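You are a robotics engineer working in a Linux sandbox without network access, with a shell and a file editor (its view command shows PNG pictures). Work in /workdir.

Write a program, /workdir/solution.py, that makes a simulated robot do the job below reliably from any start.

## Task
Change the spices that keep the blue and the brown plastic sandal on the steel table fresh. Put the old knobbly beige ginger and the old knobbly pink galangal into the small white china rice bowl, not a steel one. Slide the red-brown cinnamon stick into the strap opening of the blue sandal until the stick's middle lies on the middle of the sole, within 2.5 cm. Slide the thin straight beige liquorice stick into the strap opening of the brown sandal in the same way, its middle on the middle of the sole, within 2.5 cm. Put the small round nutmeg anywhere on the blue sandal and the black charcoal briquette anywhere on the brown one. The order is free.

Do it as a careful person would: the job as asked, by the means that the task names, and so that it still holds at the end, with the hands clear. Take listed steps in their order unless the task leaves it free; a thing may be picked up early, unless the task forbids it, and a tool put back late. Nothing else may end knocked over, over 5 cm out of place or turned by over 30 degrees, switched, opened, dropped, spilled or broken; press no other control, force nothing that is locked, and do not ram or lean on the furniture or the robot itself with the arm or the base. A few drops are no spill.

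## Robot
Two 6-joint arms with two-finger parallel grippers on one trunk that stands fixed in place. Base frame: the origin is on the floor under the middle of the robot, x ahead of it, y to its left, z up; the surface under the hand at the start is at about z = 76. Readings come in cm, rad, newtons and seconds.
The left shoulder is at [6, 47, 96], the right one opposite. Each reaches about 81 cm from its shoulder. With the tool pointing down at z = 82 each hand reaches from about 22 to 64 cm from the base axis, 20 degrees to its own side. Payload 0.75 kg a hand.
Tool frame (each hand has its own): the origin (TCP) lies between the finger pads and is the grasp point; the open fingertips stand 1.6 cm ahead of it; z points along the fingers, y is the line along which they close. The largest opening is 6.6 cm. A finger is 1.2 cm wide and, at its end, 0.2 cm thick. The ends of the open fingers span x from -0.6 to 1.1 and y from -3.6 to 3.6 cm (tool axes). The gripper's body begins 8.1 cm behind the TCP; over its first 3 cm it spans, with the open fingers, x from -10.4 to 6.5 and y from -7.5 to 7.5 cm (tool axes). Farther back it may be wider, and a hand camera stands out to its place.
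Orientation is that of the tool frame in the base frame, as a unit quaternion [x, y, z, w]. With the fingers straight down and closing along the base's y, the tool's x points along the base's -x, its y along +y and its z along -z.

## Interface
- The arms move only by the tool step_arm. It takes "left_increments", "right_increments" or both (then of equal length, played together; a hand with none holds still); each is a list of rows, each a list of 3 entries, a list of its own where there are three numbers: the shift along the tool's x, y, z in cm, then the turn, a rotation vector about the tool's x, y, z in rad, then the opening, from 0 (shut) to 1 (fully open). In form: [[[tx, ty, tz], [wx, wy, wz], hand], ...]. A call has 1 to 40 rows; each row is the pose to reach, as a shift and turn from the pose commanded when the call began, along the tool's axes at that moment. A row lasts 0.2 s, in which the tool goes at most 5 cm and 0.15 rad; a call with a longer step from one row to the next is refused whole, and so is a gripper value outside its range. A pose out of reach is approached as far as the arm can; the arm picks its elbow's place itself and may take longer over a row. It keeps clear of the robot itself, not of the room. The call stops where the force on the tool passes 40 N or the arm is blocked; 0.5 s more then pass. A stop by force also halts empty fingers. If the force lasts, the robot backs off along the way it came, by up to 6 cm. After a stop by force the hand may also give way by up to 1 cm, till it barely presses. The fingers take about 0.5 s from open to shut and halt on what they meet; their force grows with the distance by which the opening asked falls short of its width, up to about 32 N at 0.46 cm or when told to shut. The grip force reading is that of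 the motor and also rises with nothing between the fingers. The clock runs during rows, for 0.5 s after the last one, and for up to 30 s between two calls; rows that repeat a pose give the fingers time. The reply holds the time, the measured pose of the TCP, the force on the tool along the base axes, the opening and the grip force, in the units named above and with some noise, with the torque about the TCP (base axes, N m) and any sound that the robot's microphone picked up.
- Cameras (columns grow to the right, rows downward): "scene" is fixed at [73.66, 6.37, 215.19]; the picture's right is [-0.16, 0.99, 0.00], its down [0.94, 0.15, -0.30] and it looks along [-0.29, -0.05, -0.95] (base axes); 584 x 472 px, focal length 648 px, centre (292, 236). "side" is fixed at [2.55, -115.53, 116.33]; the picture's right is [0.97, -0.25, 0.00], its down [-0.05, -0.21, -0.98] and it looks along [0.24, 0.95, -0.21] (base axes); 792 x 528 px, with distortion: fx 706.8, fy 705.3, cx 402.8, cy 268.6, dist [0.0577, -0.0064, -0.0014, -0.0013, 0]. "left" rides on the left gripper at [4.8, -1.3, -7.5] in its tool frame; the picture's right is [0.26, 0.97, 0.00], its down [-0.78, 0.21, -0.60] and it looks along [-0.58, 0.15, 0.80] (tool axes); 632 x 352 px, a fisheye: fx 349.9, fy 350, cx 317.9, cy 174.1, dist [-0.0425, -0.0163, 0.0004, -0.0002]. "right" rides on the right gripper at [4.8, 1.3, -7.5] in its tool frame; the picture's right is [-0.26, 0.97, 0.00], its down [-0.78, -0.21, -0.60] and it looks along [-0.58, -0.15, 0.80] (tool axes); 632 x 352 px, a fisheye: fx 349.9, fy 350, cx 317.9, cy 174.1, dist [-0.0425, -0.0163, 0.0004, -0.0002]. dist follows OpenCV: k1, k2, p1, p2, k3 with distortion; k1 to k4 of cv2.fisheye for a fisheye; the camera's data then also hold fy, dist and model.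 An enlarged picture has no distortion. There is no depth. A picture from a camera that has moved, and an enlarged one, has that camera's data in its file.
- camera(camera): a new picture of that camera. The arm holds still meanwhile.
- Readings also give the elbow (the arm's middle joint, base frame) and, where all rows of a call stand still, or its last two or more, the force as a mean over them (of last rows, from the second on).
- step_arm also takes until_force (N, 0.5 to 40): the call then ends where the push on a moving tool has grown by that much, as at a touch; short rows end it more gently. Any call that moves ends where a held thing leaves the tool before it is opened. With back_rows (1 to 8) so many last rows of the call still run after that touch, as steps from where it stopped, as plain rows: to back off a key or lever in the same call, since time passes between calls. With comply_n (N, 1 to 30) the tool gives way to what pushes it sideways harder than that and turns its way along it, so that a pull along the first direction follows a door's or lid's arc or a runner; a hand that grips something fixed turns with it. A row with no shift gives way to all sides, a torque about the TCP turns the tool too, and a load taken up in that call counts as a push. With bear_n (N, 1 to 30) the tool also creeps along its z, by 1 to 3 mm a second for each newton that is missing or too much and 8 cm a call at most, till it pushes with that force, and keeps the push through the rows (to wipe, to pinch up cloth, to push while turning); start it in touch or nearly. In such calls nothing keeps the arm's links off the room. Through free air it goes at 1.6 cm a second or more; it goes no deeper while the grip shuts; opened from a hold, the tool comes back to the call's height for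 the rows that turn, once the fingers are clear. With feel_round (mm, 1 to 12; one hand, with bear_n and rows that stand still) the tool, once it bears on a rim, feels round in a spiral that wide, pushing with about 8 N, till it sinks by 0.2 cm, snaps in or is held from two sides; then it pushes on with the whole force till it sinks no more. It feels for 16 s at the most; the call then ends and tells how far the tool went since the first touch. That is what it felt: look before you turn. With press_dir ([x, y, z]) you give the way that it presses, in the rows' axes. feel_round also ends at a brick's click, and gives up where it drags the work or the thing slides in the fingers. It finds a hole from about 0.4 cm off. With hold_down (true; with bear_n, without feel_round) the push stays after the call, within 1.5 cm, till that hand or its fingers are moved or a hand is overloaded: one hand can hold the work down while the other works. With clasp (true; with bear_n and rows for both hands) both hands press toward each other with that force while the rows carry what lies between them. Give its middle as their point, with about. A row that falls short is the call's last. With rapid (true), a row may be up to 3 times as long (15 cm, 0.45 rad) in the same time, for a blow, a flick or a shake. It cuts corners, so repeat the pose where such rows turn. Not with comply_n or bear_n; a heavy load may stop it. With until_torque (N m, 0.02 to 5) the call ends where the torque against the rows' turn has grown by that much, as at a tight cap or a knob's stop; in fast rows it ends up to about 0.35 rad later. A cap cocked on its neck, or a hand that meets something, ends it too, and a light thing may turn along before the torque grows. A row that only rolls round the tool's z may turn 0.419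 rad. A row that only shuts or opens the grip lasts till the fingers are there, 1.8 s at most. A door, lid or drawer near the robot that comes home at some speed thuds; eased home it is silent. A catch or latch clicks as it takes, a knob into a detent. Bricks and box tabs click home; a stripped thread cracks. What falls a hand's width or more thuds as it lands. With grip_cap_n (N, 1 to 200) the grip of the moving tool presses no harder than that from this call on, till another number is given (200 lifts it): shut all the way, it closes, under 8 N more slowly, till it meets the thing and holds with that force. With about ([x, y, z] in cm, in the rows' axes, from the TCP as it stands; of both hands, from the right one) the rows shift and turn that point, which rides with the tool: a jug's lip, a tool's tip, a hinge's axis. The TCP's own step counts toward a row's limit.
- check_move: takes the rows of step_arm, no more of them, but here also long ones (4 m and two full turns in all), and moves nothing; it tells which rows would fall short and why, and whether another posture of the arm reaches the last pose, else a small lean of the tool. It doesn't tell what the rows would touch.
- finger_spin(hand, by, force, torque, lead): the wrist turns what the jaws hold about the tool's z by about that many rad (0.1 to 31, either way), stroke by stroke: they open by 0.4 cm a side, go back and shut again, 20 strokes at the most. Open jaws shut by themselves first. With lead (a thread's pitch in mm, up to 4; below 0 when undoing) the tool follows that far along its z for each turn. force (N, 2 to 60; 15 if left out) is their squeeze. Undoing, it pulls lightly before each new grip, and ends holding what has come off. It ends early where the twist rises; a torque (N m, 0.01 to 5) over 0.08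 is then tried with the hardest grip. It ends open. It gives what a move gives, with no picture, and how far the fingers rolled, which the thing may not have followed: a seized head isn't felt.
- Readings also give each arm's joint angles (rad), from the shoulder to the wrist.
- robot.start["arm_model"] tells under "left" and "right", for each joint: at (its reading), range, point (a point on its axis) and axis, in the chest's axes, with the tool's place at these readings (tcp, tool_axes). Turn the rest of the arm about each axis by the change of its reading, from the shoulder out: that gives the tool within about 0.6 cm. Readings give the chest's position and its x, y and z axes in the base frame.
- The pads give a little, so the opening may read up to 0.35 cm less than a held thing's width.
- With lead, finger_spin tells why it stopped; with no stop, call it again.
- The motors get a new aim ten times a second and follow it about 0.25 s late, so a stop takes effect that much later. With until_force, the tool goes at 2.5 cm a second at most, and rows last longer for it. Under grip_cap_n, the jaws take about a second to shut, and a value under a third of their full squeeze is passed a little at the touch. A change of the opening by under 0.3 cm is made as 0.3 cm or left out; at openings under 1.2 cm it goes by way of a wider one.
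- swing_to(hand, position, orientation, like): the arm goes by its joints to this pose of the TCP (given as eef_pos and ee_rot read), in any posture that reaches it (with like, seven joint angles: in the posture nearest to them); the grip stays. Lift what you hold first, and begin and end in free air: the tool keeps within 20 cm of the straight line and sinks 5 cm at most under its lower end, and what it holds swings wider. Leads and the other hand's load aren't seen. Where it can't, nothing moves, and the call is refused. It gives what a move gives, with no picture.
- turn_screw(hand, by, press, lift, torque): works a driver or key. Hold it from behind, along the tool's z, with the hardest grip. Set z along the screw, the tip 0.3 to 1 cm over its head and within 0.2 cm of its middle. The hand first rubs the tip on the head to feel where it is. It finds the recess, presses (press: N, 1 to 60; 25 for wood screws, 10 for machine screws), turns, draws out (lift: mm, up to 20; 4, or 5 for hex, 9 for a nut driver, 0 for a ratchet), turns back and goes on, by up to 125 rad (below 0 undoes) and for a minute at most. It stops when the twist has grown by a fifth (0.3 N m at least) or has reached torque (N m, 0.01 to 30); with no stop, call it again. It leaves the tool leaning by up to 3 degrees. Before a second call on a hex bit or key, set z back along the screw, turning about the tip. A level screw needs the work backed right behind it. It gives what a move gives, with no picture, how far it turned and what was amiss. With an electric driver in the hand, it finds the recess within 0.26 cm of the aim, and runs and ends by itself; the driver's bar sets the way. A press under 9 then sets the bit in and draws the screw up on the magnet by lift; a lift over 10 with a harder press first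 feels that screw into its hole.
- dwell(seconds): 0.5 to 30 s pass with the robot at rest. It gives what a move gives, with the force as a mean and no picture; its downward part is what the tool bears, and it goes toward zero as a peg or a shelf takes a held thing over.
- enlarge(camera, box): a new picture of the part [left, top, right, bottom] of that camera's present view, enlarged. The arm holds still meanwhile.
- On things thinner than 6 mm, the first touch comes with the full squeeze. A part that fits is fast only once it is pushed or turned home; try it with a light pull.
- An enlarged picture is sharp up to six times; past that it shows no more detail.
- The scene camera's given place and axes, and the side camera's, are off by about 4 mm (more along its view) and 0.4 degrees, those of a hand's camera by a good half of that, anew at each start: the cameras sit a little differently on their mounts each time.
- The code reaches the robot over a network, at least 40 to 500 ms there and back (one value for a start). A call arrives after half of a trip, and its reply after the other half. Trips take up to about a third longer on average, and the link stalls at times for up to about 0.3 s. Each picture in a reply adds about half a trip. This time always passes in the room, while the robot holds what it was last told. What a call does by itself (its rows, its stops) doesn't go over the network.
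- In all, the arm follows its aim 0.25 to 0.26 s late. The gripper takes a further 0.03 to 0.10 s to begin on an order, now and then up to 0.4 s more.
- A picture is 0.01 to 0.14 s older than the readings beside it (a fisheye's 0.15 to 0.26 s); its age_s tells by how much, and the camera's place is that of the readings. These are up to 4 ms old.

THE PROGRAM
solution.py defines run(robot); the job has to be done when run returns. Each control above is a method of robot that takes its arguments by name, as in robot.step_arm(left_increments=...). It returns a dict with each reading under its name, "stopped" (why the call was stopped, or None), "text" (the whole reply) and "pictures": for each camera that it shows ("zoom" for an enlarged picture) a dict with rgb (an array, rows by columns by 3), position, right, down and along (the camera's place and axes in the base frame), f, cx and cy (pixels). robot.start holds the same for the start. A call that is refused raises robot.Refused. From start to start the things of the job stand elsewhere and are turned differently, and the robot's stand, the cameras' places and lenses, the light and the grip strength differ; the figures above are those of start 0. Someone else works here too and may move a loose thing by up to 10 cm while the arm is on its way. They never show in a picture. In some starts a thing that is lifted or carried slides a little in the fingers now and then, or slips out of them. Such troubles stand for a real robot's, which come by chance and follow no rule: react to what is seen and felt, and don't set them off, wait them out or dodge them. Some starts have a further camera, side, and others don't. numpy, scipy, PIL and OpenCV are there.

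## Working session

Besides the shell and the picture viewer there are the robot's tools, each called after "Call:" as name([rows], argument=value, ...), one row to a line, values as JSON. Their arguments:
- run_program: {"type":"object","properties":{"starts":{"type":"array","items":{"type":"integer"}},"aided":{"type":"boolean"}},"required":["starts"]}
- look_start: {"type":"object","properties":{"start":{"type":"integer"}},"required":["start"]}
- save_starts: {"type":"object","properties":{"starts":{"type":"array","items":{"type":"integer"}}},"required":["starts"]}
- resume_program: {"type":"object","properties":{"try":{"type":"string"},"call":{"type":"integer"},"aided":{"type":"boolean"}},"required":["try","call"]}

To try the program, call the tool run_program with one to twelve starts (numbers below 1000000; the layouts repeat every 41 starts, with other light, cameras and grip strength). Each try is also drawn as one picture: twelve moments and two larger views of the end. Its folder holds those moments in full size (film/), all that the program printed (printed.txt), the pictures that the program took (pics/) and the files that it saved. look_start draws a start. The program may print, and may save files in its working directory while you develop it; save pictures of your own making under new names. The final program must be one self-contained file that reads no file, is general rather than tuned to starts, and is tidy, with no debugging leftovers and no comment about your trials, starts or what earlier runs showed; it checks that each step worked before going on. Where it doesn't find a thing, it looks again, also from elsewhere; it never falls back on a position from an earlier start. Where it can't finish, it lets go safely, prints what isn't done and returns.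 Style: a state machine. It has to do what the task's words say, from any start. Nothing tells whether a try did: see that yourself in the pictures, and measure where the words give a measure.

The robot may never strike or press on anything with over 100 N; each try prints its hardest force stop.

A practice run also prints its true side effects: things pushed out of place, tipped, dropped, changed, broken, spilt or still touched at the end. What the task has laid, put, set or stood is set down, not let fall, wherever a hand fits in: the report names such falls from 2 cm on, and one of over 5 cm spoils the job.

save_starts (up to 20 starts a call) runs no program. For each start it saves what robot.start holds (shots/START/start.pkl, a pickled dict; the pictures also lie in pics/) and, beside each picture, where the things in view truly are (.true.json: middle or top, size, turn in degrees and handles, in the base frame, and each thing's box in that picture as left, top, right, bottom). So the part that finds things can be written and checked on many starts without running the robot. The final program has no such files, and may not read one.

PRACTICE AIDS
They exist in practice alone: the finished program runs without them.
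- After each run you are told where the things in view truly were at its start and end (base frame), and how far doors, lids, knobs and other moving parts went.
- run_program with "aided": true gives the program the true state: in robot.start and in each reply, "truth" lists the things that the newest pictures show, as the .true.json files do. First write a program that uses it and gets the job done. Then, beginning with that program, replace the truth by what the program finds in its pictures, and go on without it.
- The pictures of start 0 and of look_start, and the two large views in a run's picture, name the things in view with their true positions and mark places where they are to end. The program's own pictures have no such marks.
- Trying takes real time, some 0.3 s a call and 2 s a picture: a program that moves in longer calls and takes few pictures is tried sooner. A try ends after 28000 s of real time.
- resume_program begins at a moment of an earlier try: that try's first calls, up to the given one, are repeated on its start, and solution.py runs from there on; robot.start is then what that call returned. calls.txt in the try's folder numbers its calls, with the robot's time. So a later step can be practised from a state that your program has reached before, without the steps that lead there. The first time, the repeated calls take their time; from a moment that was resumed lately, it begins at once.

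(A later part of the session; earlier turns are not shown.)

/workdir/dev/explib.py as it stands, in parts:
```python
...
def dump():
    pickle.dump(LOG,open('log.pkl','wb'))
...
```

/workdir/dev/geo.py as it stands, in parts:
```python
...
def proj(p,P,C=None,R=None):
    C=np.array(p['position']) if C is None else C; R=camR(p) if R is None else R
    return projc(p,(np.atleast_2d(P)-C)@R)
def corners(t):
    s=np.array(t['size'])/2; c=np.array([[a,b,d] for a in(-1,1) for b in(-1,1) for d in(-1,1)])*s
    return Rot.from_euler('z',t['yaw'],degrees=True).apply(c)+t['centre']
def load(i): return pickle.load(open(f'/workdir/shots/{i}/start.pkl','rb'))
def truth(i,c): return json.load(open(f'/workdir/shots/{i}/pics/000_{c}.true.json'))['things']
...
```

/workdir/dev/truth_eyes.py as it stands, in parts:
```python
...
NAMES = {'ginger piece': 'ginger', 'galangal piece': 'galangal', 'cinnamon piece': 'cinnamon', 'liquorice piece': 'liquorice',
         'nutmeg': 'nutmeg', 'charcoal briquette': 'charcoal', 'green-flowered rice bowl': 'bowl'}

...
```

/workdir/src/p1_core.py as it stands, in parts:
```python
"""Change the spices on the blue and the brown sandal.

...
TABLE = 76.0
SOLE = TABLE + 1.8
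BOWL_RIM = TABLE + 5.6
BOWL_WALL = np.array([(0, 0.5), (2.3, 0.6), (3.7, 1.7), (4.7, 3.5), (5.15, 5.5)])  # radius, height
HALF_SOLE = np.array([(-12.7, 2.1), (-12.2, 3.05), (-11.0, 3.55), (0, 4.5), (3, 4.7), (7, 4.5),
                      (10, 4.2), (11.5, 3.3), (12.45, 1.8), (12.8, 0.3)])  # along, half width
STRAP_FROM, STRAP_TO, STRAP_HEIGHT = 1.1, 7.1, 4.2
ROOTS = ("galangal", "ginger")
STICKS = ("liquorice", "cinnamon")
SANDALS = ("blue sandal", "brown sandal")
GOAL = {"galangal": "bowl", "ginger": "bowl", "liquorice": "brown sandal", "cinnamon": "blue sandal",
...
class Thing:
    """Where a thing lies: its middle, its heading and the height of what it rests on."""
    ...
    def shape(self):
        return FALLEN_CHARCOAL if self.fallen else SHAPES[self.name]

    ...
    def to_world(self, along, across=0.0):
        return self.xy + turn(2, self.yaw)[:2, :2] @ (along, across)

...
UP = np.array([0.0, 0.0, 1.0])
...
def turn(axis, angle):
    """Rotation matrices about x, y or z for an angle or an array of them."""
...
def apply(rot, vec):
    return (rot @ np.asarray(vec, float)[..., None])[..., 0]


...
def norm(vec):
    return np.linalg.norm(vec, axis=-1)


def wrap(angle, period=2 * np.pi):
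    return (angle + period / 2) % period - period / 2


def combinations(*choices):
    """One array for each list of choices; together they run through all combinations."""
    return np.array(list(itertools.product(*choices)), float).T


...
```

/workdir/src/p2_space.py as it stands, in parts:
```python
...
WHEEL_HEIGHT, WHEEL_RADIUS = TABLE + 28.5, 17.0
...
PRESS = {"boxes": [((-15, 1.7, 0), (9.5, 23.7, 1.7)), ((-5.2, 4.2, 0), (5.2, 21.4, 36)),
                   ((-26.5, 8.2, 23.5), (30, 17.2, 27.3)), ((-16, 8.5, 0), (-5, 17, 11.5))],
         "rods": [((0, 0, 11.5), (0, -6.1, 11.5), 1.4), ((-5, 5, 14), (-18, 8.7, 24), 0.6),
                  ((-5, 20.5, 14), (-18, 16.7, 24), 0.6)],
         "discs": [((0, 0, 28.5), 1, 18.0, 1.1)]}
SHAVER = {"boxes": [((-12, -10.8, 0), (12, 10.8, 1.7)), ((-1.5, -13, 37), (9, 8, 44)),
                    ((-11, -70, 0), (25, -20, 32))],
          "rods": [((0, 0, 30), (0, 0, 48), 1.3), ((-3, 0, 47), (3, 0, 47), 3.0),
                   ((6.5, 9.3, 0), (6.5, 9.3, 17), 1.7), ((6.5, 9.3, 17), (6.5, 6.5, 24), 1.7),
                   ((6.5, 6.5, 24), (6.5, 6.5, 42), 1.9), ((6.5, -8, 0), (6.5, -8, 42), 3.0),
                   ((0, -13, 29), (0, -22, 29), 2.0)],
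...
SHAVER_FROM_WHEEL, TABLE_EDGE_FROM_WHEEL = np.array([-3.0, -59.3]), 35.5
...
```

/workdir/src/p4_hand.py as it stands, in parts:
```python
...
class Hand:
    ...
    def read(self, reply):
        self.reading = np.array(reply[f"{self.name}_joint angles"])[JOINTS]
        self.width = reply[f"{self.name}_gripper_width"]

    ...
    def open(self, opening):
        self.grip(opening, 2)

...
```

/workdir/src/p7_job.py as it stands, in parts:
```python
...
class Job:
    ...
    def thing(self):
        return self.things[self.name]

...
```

View /workdir/view/a.png

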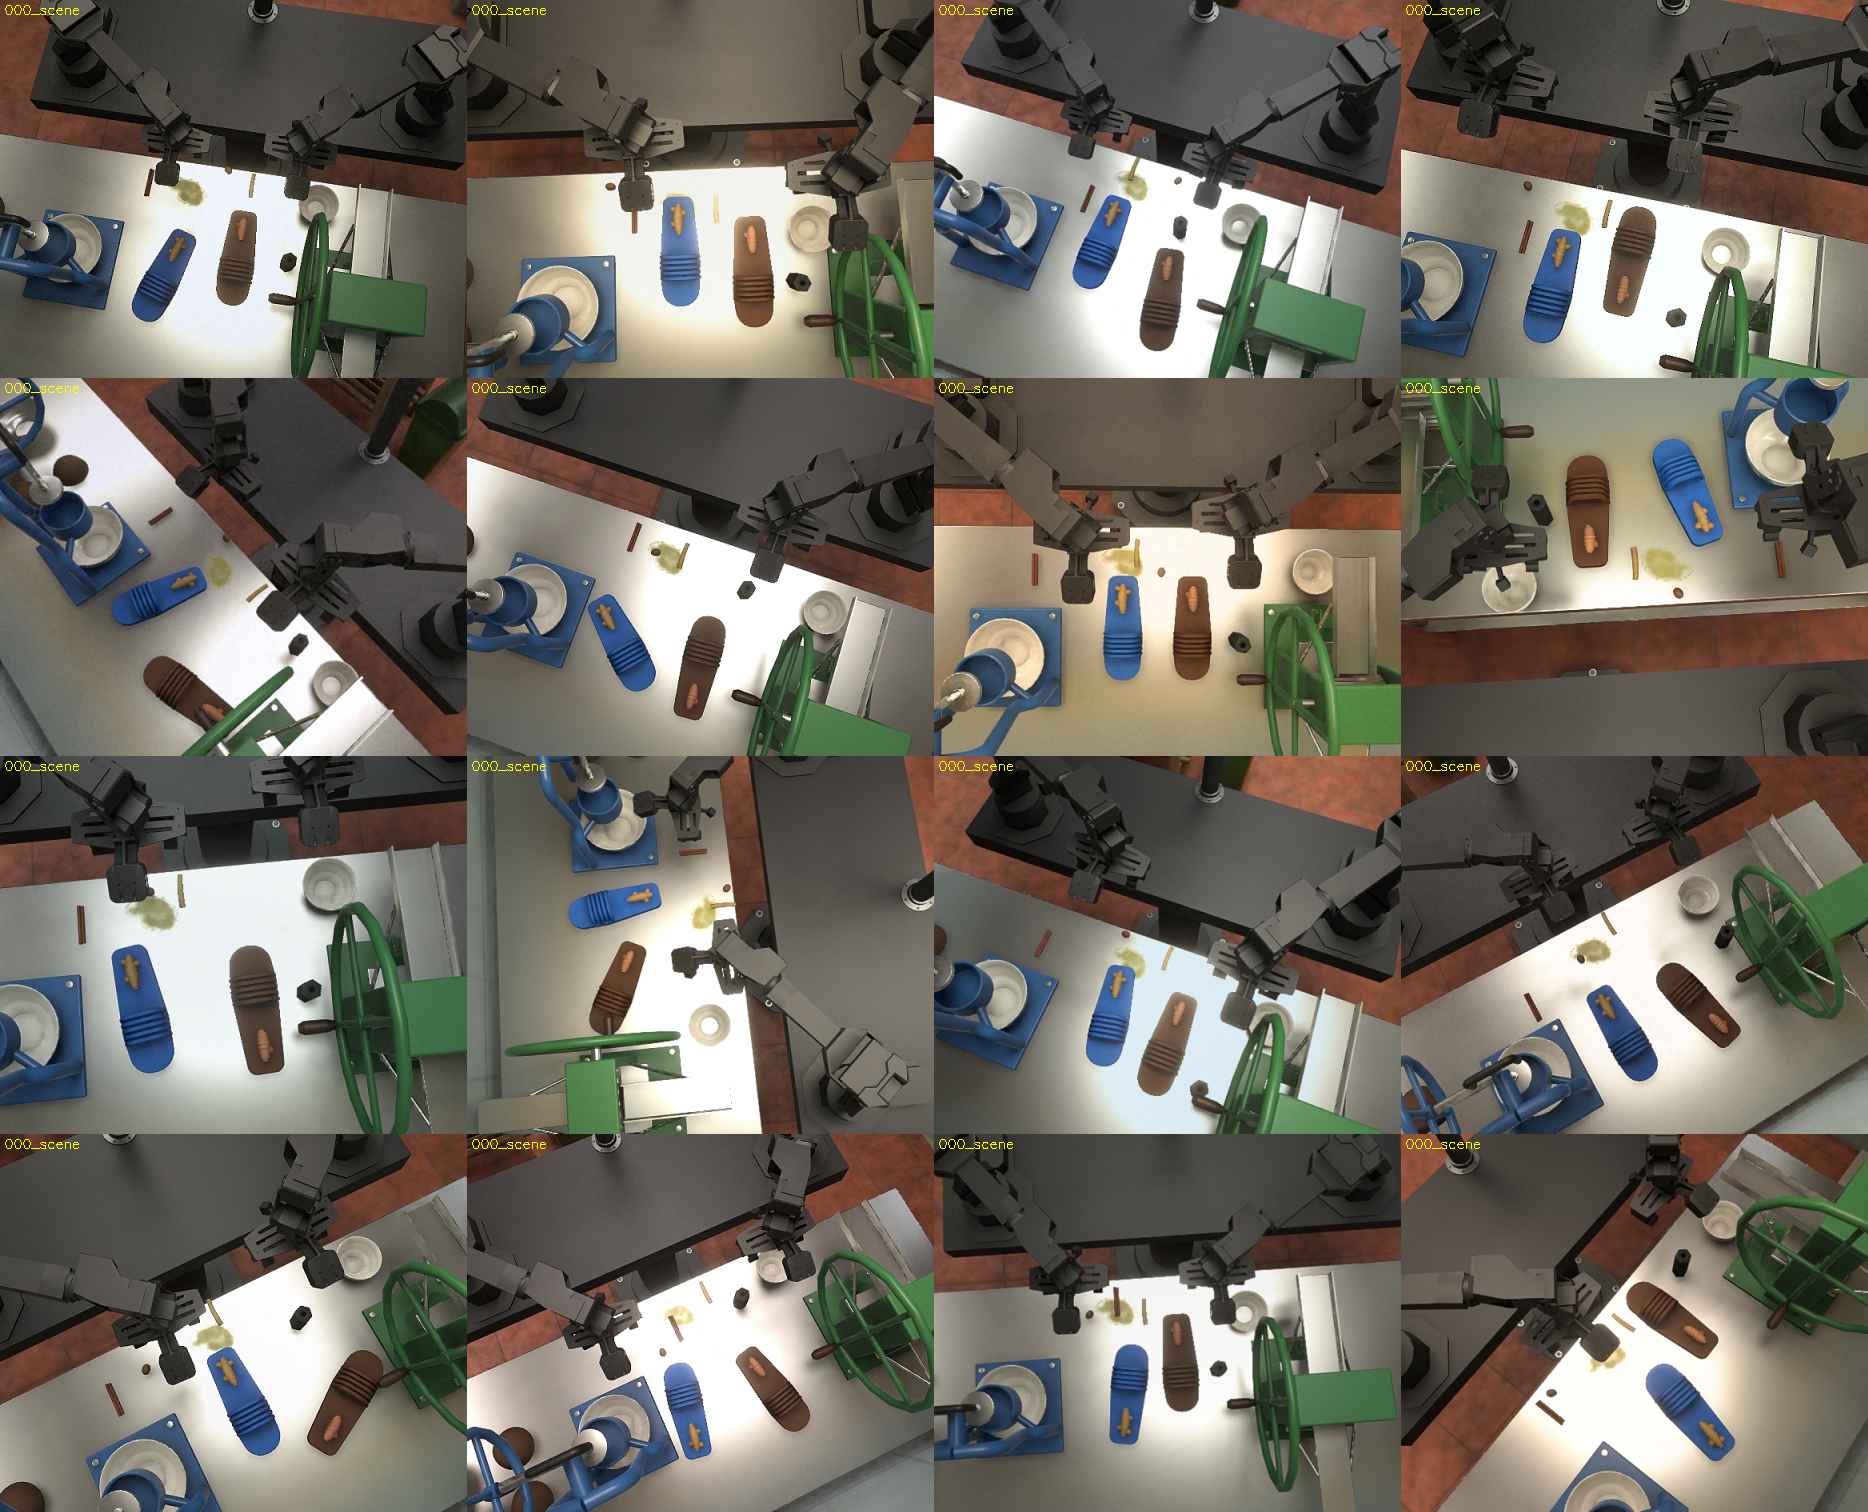

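View /workdir/view/b.png

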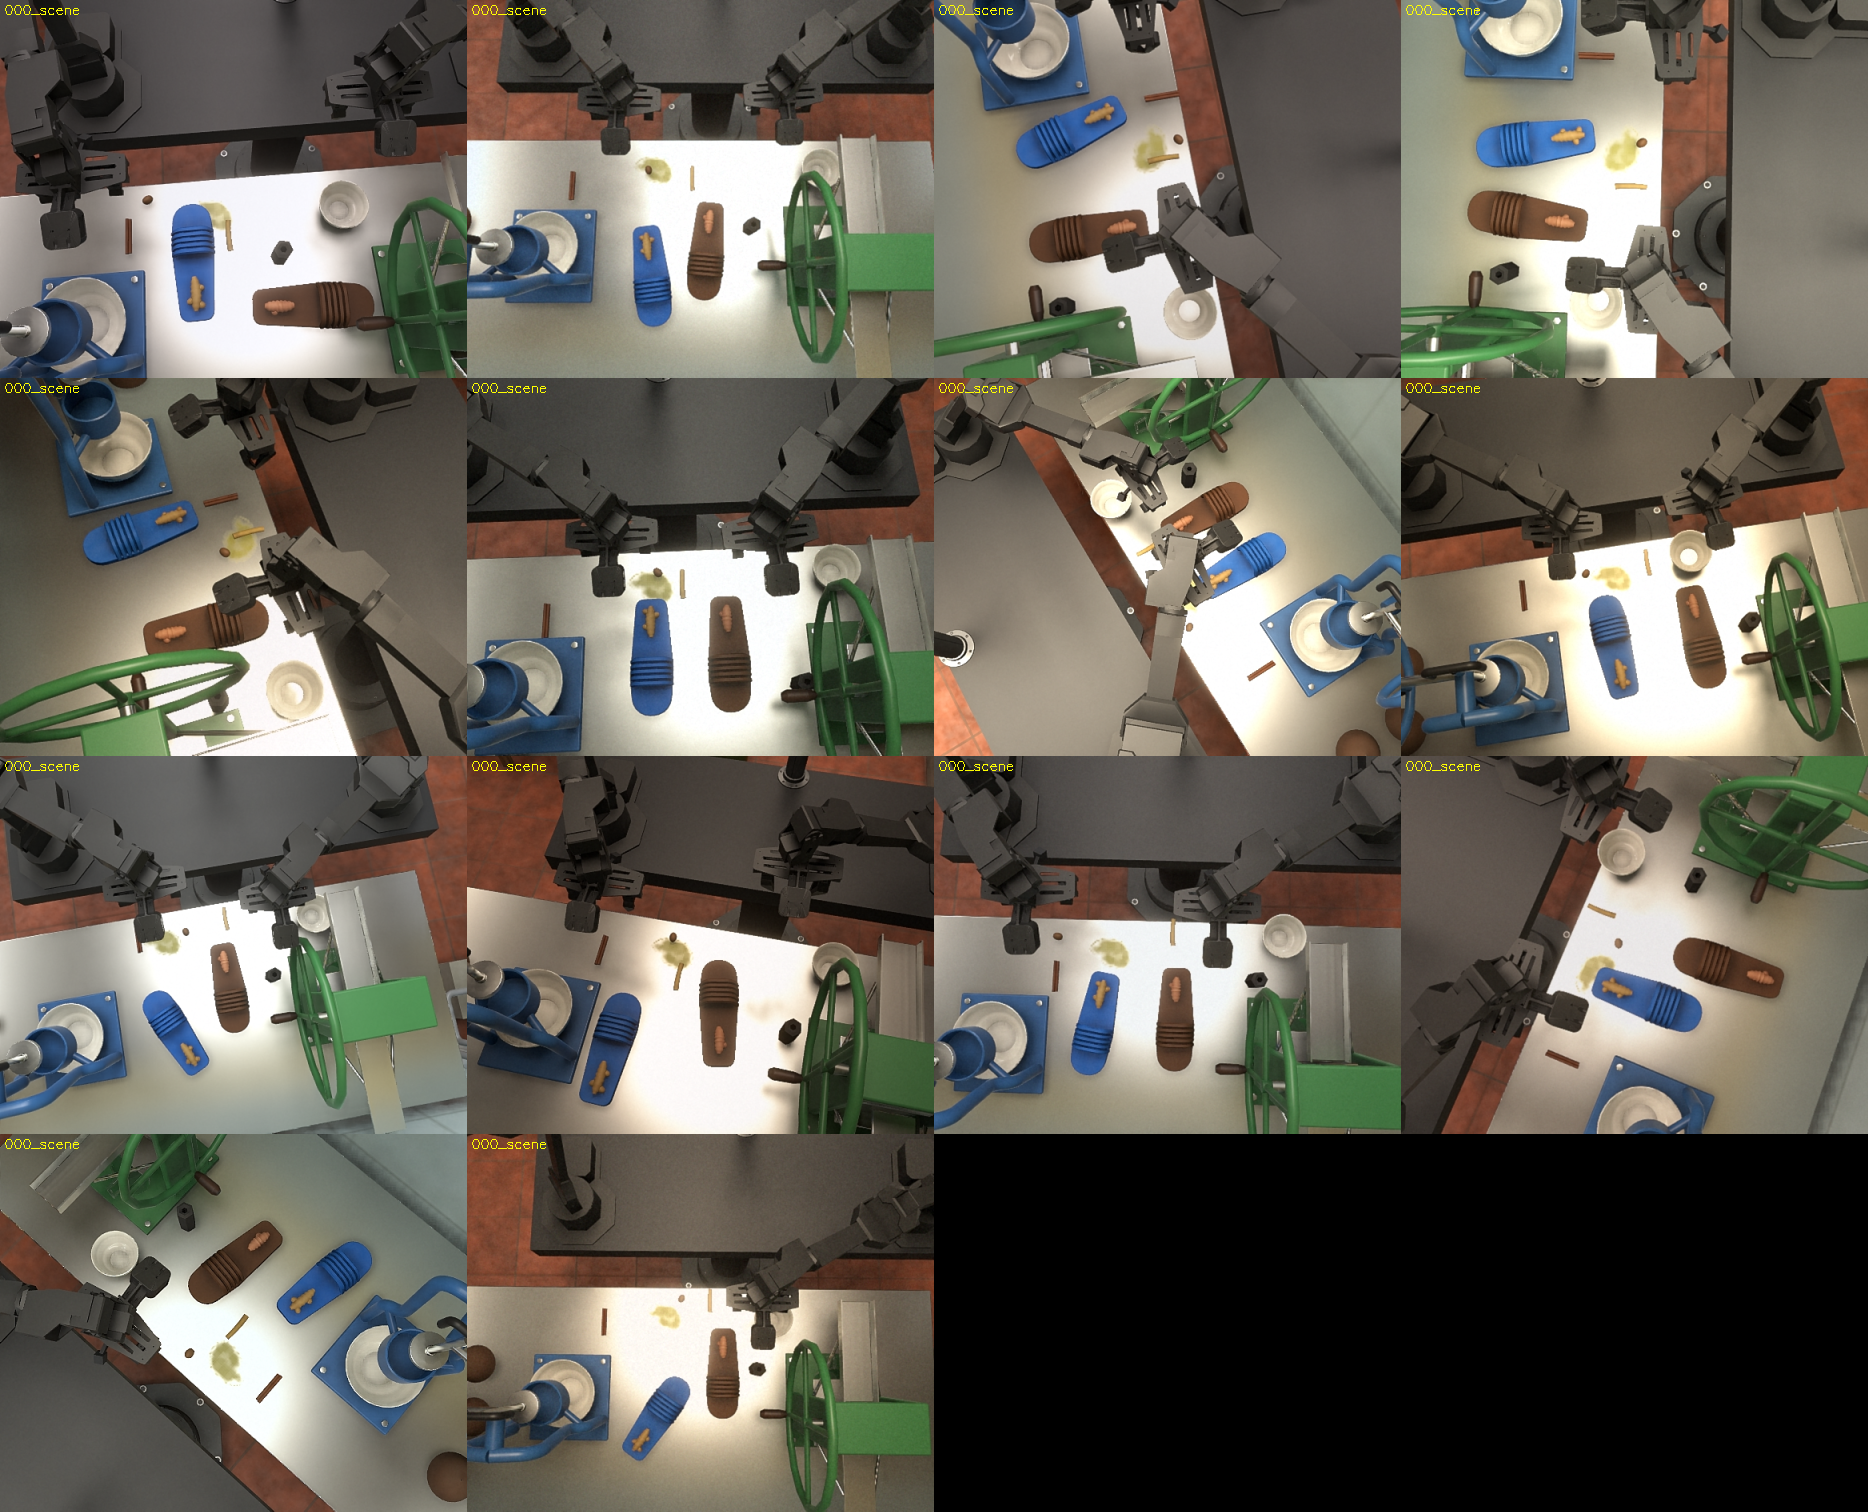

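```bash
cd /workdir && ls runs/006_start4/pics | head -24 | tr '\n' ' '; cat runs/006_start4/pics/032_left.true.json 2>/dev/null | head -c 1200
```

```text
000_left.json 000_left.png 000_right.json 000_right.png 000_scene.json 000_scene.png 000_side.json 000_side.png 006_scene.json 006_scene.png 007_zoom.json 007_zoom.png 008_zoom.json 008_zoom.png 009_zoom.json 009_zoom.png 010_zoom.json 010_zoom.png 012_left.json 012_left.png 015_left.json 015_left.png 019_right.json 019_right.png 
```

```bash
cd /workdir && cat > dev/col.py <<'E'
import sys; sys.path.insert(0,'dev')
from geo import *
import collections
S=collections.defaultdict(list)
for i in range(31):
    s=load(i)
    for c in('scene','left','right'):
        p=s['pictures'][c]; im=cv2.GaussianBlur(p['rgb'].astype(np.float32),(0,0),0.6); H,W=im.shape[:2]
        for t in truth(i,c):
            if 'box' not in t or 'yaw' not in t: continue
            b=np.array(t['box'])
            if b[0]<2 or b[1]<2 or b[2]>W-2 or b[3]>H-2: continue
            n=t['name'].split()[0]
            loc={'ginger':[(x,0,.3) for x in(-2,0,2)],'galangal':[(x,0,.3) for x in(-1.5,0,1.5)],'cinnamon':[(x,0,0) for x in(-2,0,2)],'liquorice':[(x,0,0) for x in(-2,0,2)],'nutmeg':[(0,0,0)],'charcoal':[(0,0,-2),(0,0,1)],'plastic':[(-1.5,2,-1.2),(-1.5,-2,-1.2),(10.5,0,-1.2)],'green-flowered':[(3,0,0),(-3,0,0),(0,3,0)]}.get(n)
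            if loc is None: continue
            uv=proj(p,corners(t)); sh=(b[:2]+b[2:])/2-(uv.min(0)+uv.max(0))/2
            P=proj(p,Rot.from_euler('z',t['yaw'],degrees=True).apply(loc)+t['centre'])+sh-.5
            col=np.median([cv2.getRectSubPix(im,(1,1),tuple(map(float,q)))[0,0] for q in P],0)
            if n=='plastic': n='blue' if col[2]>col[0] else 'brown'
            S[n].append((i,c=='scene',*col))
pickle.dump(dict(S),open('/tmp/col.pkl','wb'))
img=np.full((900,1800,3),255,np.uint8)
cols=dict(zip(S,[(255,0,0),(0,160,0),(0,0,255),(200,0,200),(0,170,170),(0,0,0),(255,140,0),(120,120,120),(140,70,0)]))
for k,(n,v) in enumerate(S.items()):
    v=np.array(v,float); hsv=cv2.cvtColor((v[None,:,2:]/255).astype(np.float32),cv2.COLOR_RGB2HSV)[0]
    hsv[:,0]=(hsv[:,0]+60)%360-60
    for sc in(1,0):
        m=v[:,1]==sc
        print(n,sc,m.sum(),'H',np.percentile(hsv[m,0],[3,10,50,90,97]).round(),'S',np.percentile(hsv[m,1],[3,10,50,90,97]).round(2),'V',np.percentile(hsv[m,2],[3,10,50,90,97]).round(2))
    for h,r in zip(hsv,v):
        for pt in((100+h[0]*12,880-h[1]*860),(1000+h[0]*12,880-h[2]*860)): cv2.circle(img,tuple(int(a) for a in pt),4,cols[n],-1 if r[1] else 1)
    cv2.putText(img,n,(10,20+20*k),0,.6,cols[n],2)
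cv2.imwrite('view/a.png',img)
E
python3 dev/col.py
```

```text
ginger 1 31 H [32. 32. 35. 37. 38.] S [0.47 0.48 0.53 0.58 0.59] V [0.5  0.55 0.65 0.82 0.83]
ginger 0 39 H [ 34.  36.  38.  59. 142.] S [0.32 0.37 0.49 0.55 0.55] V [0.6  0.67 0.91 0.99 1.  ]
green-flowered 1 51 H [ 29.  34.  41.  71. 218.] S [0.09 0.09 0.18 0.28 0.35] V [0.38 0.49 0.66 0.85 0.99]
green-flowered 0 46 H [ 21.  33.  44. 109. 234.] S [0.   0.01 0.12 0.28 0.36] V [0.13 0.2  0.93 1.   1.  ]
galangal 1 31 H [21. 21. 23. 25. 25.] S [0.42 0.45 0.51 0.56 0.59] V [0.56 0.6  0.71 0.87 0.88]
galangal 0 43 H [21. 22. 25. 33. 41.] S [0.29 0.36 0.47 0.54 0.55] V [0.4  0.59 0.91 1.   1.  ]
cinnamon 1 31 H [18. 18. 20. 22. 25.] S [0.33 0.53 0.62 0.68 0.7 ] V [0.27 0.31 0.37 0.5  0.62]
cinnamon 0 29 H [18. 19. 20. 21. 24.] S [0.49 0.52 0.61 0.66 0.67] V [0.45 0.48 0.57 0.7  0.75]
blue 1 31 H [214. 215. 217. 219. 220.] S [0.48 0.53 0.63 0.67 0.68] V [0.46 0.49 0.59 0.7  0.79]
blue 0 35 H [205. 207. 213. 215. 215.] S [0.48 0.58 0.68 0.74 0.76] V [0.52 0.62 0.82 0.93 0.97]
liquorice 1 31 H [34. 34. 38. 41. 43.] S [0.29 0.33 0.44 0.56 0.59] V [0.57 0.6  0.7  0.89 0.96]
liquorice 0 8 H [41. 41. 44. 50. 58.] S [0.21 0.37 0.51 0.53 0.55] V [0.82 0.9  0.99 1.   1.  ]
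brown 1 31 H [20. 21. 24. 25. 27.] S [0.3  0.37 0.48 0.56 0.58] V [0.27 0.28 0.38 0.46 0.5 ]
brown 0 58 H [20. 22. 24. 49. 70.] S [0.08 0.12 0.45 0.59 0.62] V [0.11 0.12 0.35 0.62 0.68]
nutmeg 1 31 H [25. 26. 27. 30. 30.] S [0.31 0.33 0.48 0.54 0.55] V [0.33 0.39 0.5  0.69 0.77]
nutmeg 0 23 H [26. 27. 28. 30. 33.] S [0.36 0.43 0.49 0.53 0.55] V [0.59 0.63 0.74 0.84 0.9 ]
charcoal 1 31 H [27. 30. 37. 53. 89.] S [0.03 0.09 0.19 0.35 0.4 ] V [0.15 0.17 0.23 0.31 0.33]
charcoal 0 36 H [28. 31. 37. 58. 75.] S [0.06 0.07 0.18 0.24 0.26] V [0.17 0.18 0.23 0.29 0.34]
```

```bash
cd /workdir && cat > src/p5_sight.py <<'E'


# ------------------------------------------------------------------------------------------------
# Matching outlines to pictures
# ------------------------------------------------------------------------------------------------

def ramp(values, zero, one):
    return np.clip((values - zero) / (one - zero), 0, 1)


def circle(count):
    angles = np.arange(count) * 2 * np.pi / count
    return np.column_stack([np.cos(angles), np.sin(angles), 0 * angles])


GLOBE = np.vstack([circle(12) * np.cos(a) + UP * np.sin(a) for a in (-1.1, -0.55, 0, 0.55, 1.1)] + [UP, -UP])


def globes(centres, radii):
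    """Points on some spheres."""
    return (np.reshape(centres, (-1, 1, 3)) + np.reshape(radii, (-1, 1, 1)) * GLOBE).reshape(-1, 3)


def machine_hulls(parts, xy, margin=0.4):
    """The parts of a machine as sets of points, each to be taken as convex."""
    hulls = [combinations(*zip(np.subtract(low, margin), np.add(high, margin))).T for low, high in parts["boxes"]]
    hulls += [globes([a, b], radius + margin) for a, b, radius in parts["rods"]]
    hulls += [centre + np.roll(np.vstack([circle(16) * radius + half * UP, circle(16) * radius - half * UP]), axis + 1, 1)
              for centre, axis, radius, half in parts["discs"]]
    return [hull + (*xy, TABLE) for hull in hulls]


STRAP = np.array([(along, side * across, SOLE + height * scale)
                  for along, scale in ((STRAP_FROM, 1.0), (STRAP_TO, 0.8)) for side in (-1, 1)
                  for across, height in ((4.7, 0), (4.5, 2.0), (3.3, 3.4), (1.3, STRAP_HEIGHT))])


def hull_of(thing):
    """Points of a thing that span its outline from any side; of the bowl, its rim."""
    if thing.name in SANDALS:
        points = np.vstack([[(along, side * across, z) for along, across in HALF_SOLE for side in (-1, 1)
                             for z in (TABLE, SOLE)]])
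    elif thing.name == "bowl":
        points = circle(48) * BOWL_WALL[-1, 0] + BOWL_RIM * UP
    else:
        s = thing.shape
        if thing.name == "charcoal":
            points = np.vstack([circle(12) * 1.85 + z * UP for z in (-4.5, 4.5)])
            points = points[:, ::-1] if thing.fallen else points
        elif thing.name == "nutmeg":
            points = GLOBE * (s.width + 0.3, s.width + 0.3, s.height) / 2
        else:
            rings = ((1, 1),) if thing.name in STICKS else ((0.5, 1), (1, 0.5))
            points = np.vstack([(circle(12)[:, ::-1] * girth + (end * along, 0, 0)) * (s.length, s.width, s.height) / 2
                                for along, girth in rings for end in (-1, 1)])
        points = points + thing.centre[2] * UP
    return points @ turn(2, thing.yaw).T + (thing.x, thing.y, 0)


class View:
    """A picture, freed of distortion, with its camera's pose and the convex things that block its sight."""

    def __init__(self, picture, blockers=()):
        self.position = np.array(picture["position"], float)
        self.axes = np.column_stack([picture["right"], picture["down"], picture["along"]])
        self.f, self.middle = picture["f"], np.array([picture["cx"], picture["cy"]]) - 0.5
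        rgb = np.asarray(picture["rgb"], np.float32) / 255
        self.valid = np.ones(rgb.shape[:2], np.float32)
        if picture.get("model") == "fisheye":
            lens = np.array([[self.f, 0, self.middle[0]], [0, picture["fy"], self.middle[1]], [0, 0, 1]])
            size = (int(1.4 * rgb.shape[1]), int(1.4 * rgb.shape[0]))
            self.f, self.middle = 0.9 * self.f, np.array(size) / 2
            flat = np.array([[self.f, 0, self.middle[0]], [0, self.f, self.middle[1]], [0, 0, 1]])
            maps = cv2.fisheye.initUndistortRectifyMap(lens, np.array(picture["dist"], float), np.eye(3), flat, size,
                                                       cv2.CV_32FC1)
            rgb = cv2.remap(cv2.GaussianBlur(rgb, (0, 0), 0.8), *maps, cv2.INTER_LINEAR, borderMode=cv2.BORDER_REPLICATE)
            self.valid = cv2.remap(self.valid, *maps, cv2.INTER_NEAREST)
        self.rgb, self.blockers = cv2.GaussianBlur(rgb, (0, 0), 0.5), list(blockers)
        self.hue, self.saturation, self.value = cv2.split(cv2.cvtColor(self.rgb, cv2.COLOR_RGB2HSV))

    def local(self, points):
        return (points - self.position) @ self.axes

    def pixels(self, local):
        return self.middle + self.f * local[..., :2] / np.maximum(local[..., 2:], 0.3)

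    def sample(self, image, points, shifts):
        """The image's values (shifts, points, channels) where these points show after each shift."""
        x, y, z = (np.add.outer(s, p) for s, p in zip(np.float32(shifts @ self.axes[:2]).T, np.float32(self.local(points)).T))
        scale = np.float32(self.f) / np.maximum(z, 0.3)
        x, y = x * scale + np.float32(self.middle[0]), y * scale + np.float32(self.middle[1])
        return np.concatenate([cv2.remap(image, x[i:i + 30000], y[i:i + 30000], cv2.INTER_LINEAR)
                               for i in range(0, len(x), 30000)]).reshape(*x.shape, -1)

    def cover(self, hulls):
        """The pixels that these convex things fill."""
        mask = np.zeros(self.valid.shape, np.uint8)
        for hull in hulls:
            local = self.local(hull)
            front, back = local[local[:, 2] > 0.5], local[local[:, 2] <= 0.5][:, None]
            if len(front):
                cut = front + (back - front) * ((front[:, 2] - 0.5) / (front[:, 2] - back[..., 2]))[..., None]
                corners = self.pixels(np.vstack([front, cut.reshape(-1, 3)]))
                cv2.fillConvexPoly(mask, cv2.convexHull(np.round(corners).astype(np.int32)), 1)
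        return mask

    def colour(self, hue, saturation, value=(-1, 0, 1, 2)):
        """How well each pixel keeps within soft bounds, each given as (0, 1, 1, 0) corners."""
        like = 1.0
        for channel, (a, b, c, d) in zip((self.hue, self.saturation, self.value), (hue, saturation, value)):
            like = like * ramp(channel, a, b) * ramp(channel, d, c)
        return like

    def outline(self, hull, count):
        """Evenly spaced points on the outline of a convex thing, and their outward directions."""
        ray = hull.mean(0) - self.position
        ray /= norm(ray)
        depth = np.maximum((hull - self.position) @ ray, 0.3)
        flat = (hull - self.position) / depth[:, None]
        across = np.cross(ray, self.axes[:, 0])
        across /= norm(across)
        order = cv2.convexHull(np.float32(flat @ np.column_stack([np.cross(across, ray), across])), returnPoints=False)[:, 0]
        order = np.append(order, order[0])
        way = np.append(0, np.cumsum(norm(np.diff(flat[order], axis=0))))
        marks = (np.arange(count) + 0.5) * way[-1] / count
        points = np.column_stack([np.interp(marks, way, column) for column in hull[order].T])
        normals = np.cross(np.roll(points, -1, 0) - np.roll(points, 1, 0), points - self.position)
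        normals *= np.sign(((points - hull.mean(0)) * normals).sum()) / norm(normals)[:, None]
        return points, normals


ANY = (-1, 0, 360, 361)
GREEN = ((75, 90, 160, 175), (0.2, 0.32, 1, 2))
BLUE = ((190, 200, 228, 240), (0.25, 0.42, 1, 2))
PALE = (ANY, (-1, 0, 0.36, 0.5), (0.2, 0.35, 1, 2))
COLOURS = {"blue sandal": BLUE,
           "brown sandal": ((6, 13, 30, 35), (0.15, 0.3, 1, 2), (0.03, 0.08, 0.72, 0.85)),
           "ginger": ((26, 31, 47, 55), (0.15, 0.3, 1, 2), (0.1, 0.2, 1, 2)),
           "liquorice": ((26, 31, 48, 56), (0.1, 0.22, 1, 2), (0.1, 0.2, 1, 2)),
           "galangal": ((6, 13, 29, 35), (0.15, 0.3, 1, 2), (0.15, 0.3, 1, 2)),
           "cinnamon": ((2, 9, 26, 32), (0.15, 0.35, 1, 2), (0.03, 0.08, 0.8, 0.95)),
           "nutmeg": ((14, 20, 35, 41), (0.15, 0.3, 1, 2), (0.05, 0.12, 1, 2)),
           "charcoal": (ANY, (-1, 0, 0.42, 0.55), (-1, 0, 0.42, 0.6))}


class Evidence:
    """What one view says for and against poses of one thing."""

    def __init__(self, view, thing, others, table_edge):
        self.view = view
        hulls = view.blockers + [hull for other in others for hull in self.hides(other, thing)]
        level = SOLE - 1 if thing.name in SANDALS else BOWL_RIM if thing.name == "bowl" else thing.centre[2]
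        hulls = [np.maximum(hull, (-np.inf, -np.inf, level)) for hull in hulls if hull[:, 2].max() > level]
        hulls.append(combinations((-60, table_edge), (-120, 120), (level, level + 0.1)).T)
        green = cv2.dilate(np.uint8(view.colour(*GREEN) > 0.5), np.ones((3, 3)))
        visible = view.valid * (1 - (view.cover(hulls) | green))
        scale = view.f / max(norm(np.array([thing.x, thing.y, level]) - view.position), 8)
        if thing.name == "bowl":
            channels = [*self.edges(scale), 1 - view.colour(*PALE)]
            visible = cv2.erode(visible, np.ones((5, 5)))
        else:
            channels = [view.colour(*COLOURS[thing.name])]
            if thing.name not in SANDALS:
                channels[0] *= self.contrast(thing, visible, scale)
        self.image = cv2.merge([np.float32(visible * c) for c in [1] + channels])

    @staticmethod
    def hides(other, thing):
        """The parts of another thing that may hide this one or be taken for it."""
        if other.name in SANDALS:
            return [] if other.name == thing.name else [STRAP @ turn(2, other.yaw).T + (other.x, other.y, 0)]
        if other.name == thing.name or other.name == "bowl":
            return []
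        hull = hull_of(other)
        return [hull.mean(0) + (hull - hull.mean(0)) * (1 + (0.6 if other.name in ROOTS else 0.2) / norm(hull - hull.mean(0)))[:, None]]

    def contrast(self, thing, visible, scale):
        """How clearly each pixel is redder, brighter or darker than the median round it."""
        view = self.view
        shrink = min(3.0 / scale, 1.0)
        small = cv2.resize(view.rgb, None, fx=shrink, fy=shrink, interpolation=cv2.INTER_AREA)
        hidden = cv2.resize(visible, small.shape[1::-1], interpolation=cv2.INTER_AREA) < 0.5
        small[hidden] = (np.indices(hidden.shape).sum(0) % 2)[hidden, None]
        ground = cv2.medianBlur(np.uint8(255 * small), 37 if thing.name == "charcoal" else 21)
        ground = cv2.resize(np.float32(ground) / 255, view.rgb.shape[1::-1])
        red, green, blue = cv2.split(np.log((view.rgb + 0.02) / (ground + 0.02)))
        if thing.name == "charcoal":
            return ramp(np.minimum(red, blue), -0.1, -0.45)
        redder = ramp(red - green, 0.02, 0.09 if thing.name == "liquorice" else 0.14)
        on_brown = ramp(np.log((ground[..., 0] + 0.02) / (ground[..., 1] + 0.02)), 0.15, 0.22)
        return np.maximum(redder, on_brown * ramp(green, 0.08, 0.3))

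    def edges(self, scale):
        """The direction of the edge at each pixel as cosine and sine of twice its angle, weaker if faint."""
        smooth = cv2.GaussianBlur(np.log(self.view.rgb + 0.05), (0, 0), max(0.1 * scale, 0.5))
        dx, dy = (cv2.Sobel(smooth, cv2.CV_32F, *order, scale=scale / 8) for order in ((1, 0), (0, 1)))
        xx, yy, xy = (cv2.GaussianBlur((a * b).mean(2), (0, 0), 0.1 * scale) for a, b in ((dx, dx), (dy, dy), (dx, dy)))
        return (xx - yy) / (xx + yy + 0.01), 2 * xy / (xx + yy + 0.01)

    def scores(self, thing, shifts, count):
        """For each shift of the thing: the share of its outline that the view bears out, and the share in sight."""
        hull = hull_of(thing)
        points, normals = self.view.outline(hull, count)
        if thing.name == "bowl":
            out = self.view.pixels(self.view.local(points + 0.1 * normals)) - self.view.pixels(self.view.local(points))
            angle = 2 * np.arctan2(out[:, 1], out[:, 0])
            rim, inside = (self.view.sample(self.image, points - d * normals, shifts) for d in (0, 0.8))
            score = rim[..., 1] * np.cos(angle) + rim[..., 2] * np.sin(angle) - inside[..., 3] - 0.2 * rim[..., 0]
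            return score.mean(1) / 0.8, rim[..., 0].mean(1)
        wide = 0.8 if thing.name in SANDALS else min(0.3 * thing.shape.width, 0.6)
        inner, outer = (self.view.sample(self.image, np.vstack([points + d * normals for d in depths]), shifts).mean(1)
                        for depths in ((-0.12, -wide), (0.12, max(wide, 0.4))))
        return 1.5 * inner[:, 1] - 0.5 * inner[:, 0] - outer[:, 1], inner[:, 0]


@dataclass
class Match:
    """A pose found for a thing, the share of its outline that is borne out and the share that is in sight."""
    thing: Thing
    score: float
    seen: float

    @property
    def quality(self):
        return self.score / max(self.seen, 0.2)


def grid(low, high, step):
    x, y = np.meshgrid(*[(a + b) / 2 + step * np.arange(-int((b - a) / 2 / step), int((b - a) / 2 / step) + 1)
                         for a, b in zip(low, high)])
    return np.column_stack([x.ravel(), y.ravel()])


def fit(evidence, thing, low, high, swing, peaks=1):
    """The best poses of a thing within a box on the table and within `swing` of its heading."""
    is_sandal = thing.name in SANDALS
    is_round = thing.name in ("bowl", "nutmeg") or thing.upright
    step = 1.2 if is_sandal else 0.4 if thing.name in STICKS + ("bowl",) else 0.6
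    yaw_step = np.radians(12 if thing.name in ROOTS else 8)
    swing = 0 if is_round else min(swing, np.pi if is_sandal else np.pi / 2)
    pull = 0.02 / max(norm(np.subtract(high, low)) / 3, 1) ** 2

    def best(start, shifts, yaws, count, keep):
        parts = np.array([[e.scores(replace(start, yaw=yaw), shifts, count) for e in evidence] for yaw in yaws]).sum(1)
        merit = parts[:, 0] - pull * norm(start.xy + shifts - thing.xy) ** 2
        merit -= 0.02 * (wrap(yaws - thing.yaw)[:, None] / max(swing, 0.1)) ** 2
        found = []
        for _ in range(keep):
            k, i = np.unravel_index(np.argmax(merit), merit.shape)
            x, y = start.xy + shifts[i]
            found.append(Match(replace(start, x=x, y=y, yaw=wrap(yaws[k])), *parts[k, :, i]))
            merit[np.ix_(np.abs(wrap(yaws - yaws[k])) < 2, norm(shifts - shifts[i]) < 3)] = -np.inf
        return found

    turns = np.arange(-int(swing / yaw_step), int(swing / yaw_step) + 1)
    matches = best(thing, grid(low, high, step) - thing.xy, thing.yaw + yaw_step * turns, 20, peaks)
    for index in range(peaks):
        for share in (0.5, 0.25, 0.1):
            start = matches[index].thing
            turns = np.arange(-2, 3) * (swing > 0) * share * yaw_step
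            matches[index], = best(start, grid((-3, -3), (3, 3), 1) * share * step, start.yaw + np.unique(turns), 64, 1)
    return sorted(matches, key=lambda m: -m.score)
E
cat > dev/vt.py <<'E'
"""Vision test helpers."""
import sys,time,pickle,glob,os
sys.path.insert(0,'/workdir/dev')
exec(''.join(open(f).read() for f in sorted(glob.glob('/workdir/src/p[1-6]*.py'))))
import geo, data
np.set_printoptions(precision=2,suppress=True,linewidth=200)
NAMES={'ginger piece':'ginger','galangal piece':'galangal','cinnamon piece':'cinnamon','liquorice piece':'liquorice','nutmeg':'nutmeg','charcoal briquette':'charcoal','green-flowered rice bowl':'bowl'}
def take(T,lst):
    sand=[];hub=None
    for t in lst:
        x,y,_=t['centre']
        if t['name'] in NAMES: n=NAMES[t['name']]; T[n]=Thing(n,x,y,np.radians(t['yaw']),t['foot_top_z'][0],n=='charcoal' and t['tilt']>45)
        if t['name']=='plastic sandal': sand.append(t)
        if t['name']=='sugar cane press wheel': hub=np.array([t['pivot'][0],t['pivot'][1]-1.2])
    first=not all(s in T for s in SANDALS)
    key=[(n,T[r if first else n].xy) for n,r in zip(SANDALS,('ginger','galangal'))]
    for t in sand:
        n=min(key,key=lambda k:norm(k[1]-t['centre'][:2]))[0]; T[n]=Thing(n,*t['centre'][:2],np.radians(t['yaw']))
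    return hub
def shot(i):
    L={}
    for c in('scene','side','left','right'):
        for t in geo.truth(i,c): L[(t['name'],tuple(t['centre']))]=t
    T={}; hub=take(T,L.values()); return geo.load(i),T,hub
def draw(view,things,img=None,col=(0,255,0),k=1):
    img=cv2.resize(np.uint8(view.rgb[:,:,::-1]*255),None,fx=k,fy=k,interpolation=cv2.INTER_CUBIC) if img is None else img
    for t in things:
        p,_=view.outline(hull_of(t),80); uv=(view.pixels(view.local(p))+.5)*k-.5
        cv2.polylines(img,[np.int32(np.clip(uv,-3e3,3e3)*16)],True,col,1,cv2.LINE_AA,4)
        if t.name in SANDALS:
            cv2.circle(img,tuple(int(v) for v in np.clip(view.pixels(view.local(np.append(t.to_world(11),SOLE)))*k,-3e3,3e3)),3,col,-1)
    return img
def tile(ims,cols,out,sc=1):
    ims=[cv2.resize(i,None,fx=sc,fy=sc,interpolation=cv2.INTER_AREA) if sc!=1 else i for i in ims]
    h=max(i.shape[0] for i in ims); w=max(i.shape[1] for i in ims); M=np.zeros(((len(ims)+cols-1)//cols*h,cols*w,3),np.uint8)
    for k,i in enumerate(ims): M[k//cols*h:k//cols*h+i.shape[0],k%cols*w:k%cols*w+i.shape[1]]=i if i.ndim==3 else i[...,None]
    cv2.imwrite(out,M)
E
cat > /tmp/t1.py <<'E'
exec(open('/workdir/dev/vt.py').read())
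ims=[]
for i in(0,4,8,12,21,5):
    s,T,hub=shot(i); v=View(s['pictures']['scene'])
    img=draw(v,T.values(),k=1)
    H=machine_hulls(dict(PRESS,discs=[]),hub,0)+machine_hulls(SHAVER,hub+SHAVER_FROM_WHEEL,0)
    for h in H:
        cs,_=cv2.findContours(v.cover([h]),cv2.RETR_EXTERNAL,cv2.CHAIN_APPROX_SIMPLE); cv2.drawContours(img,cs,-1,(0,0,255),1)
    for r in(15,17):
        P=np.roll(circle(60)*r,2,1)+(*hub,WHEEL_HEIGHT); cv2.polylines(img,[np.int32(v.pixels(v.local(P)))],True,(255,0,255),1)
    ims.append(img)
tile(ims,3,'/workdir/view/a.png')
E
python3 /tmp/t1.py
```

```text
(no output)
```

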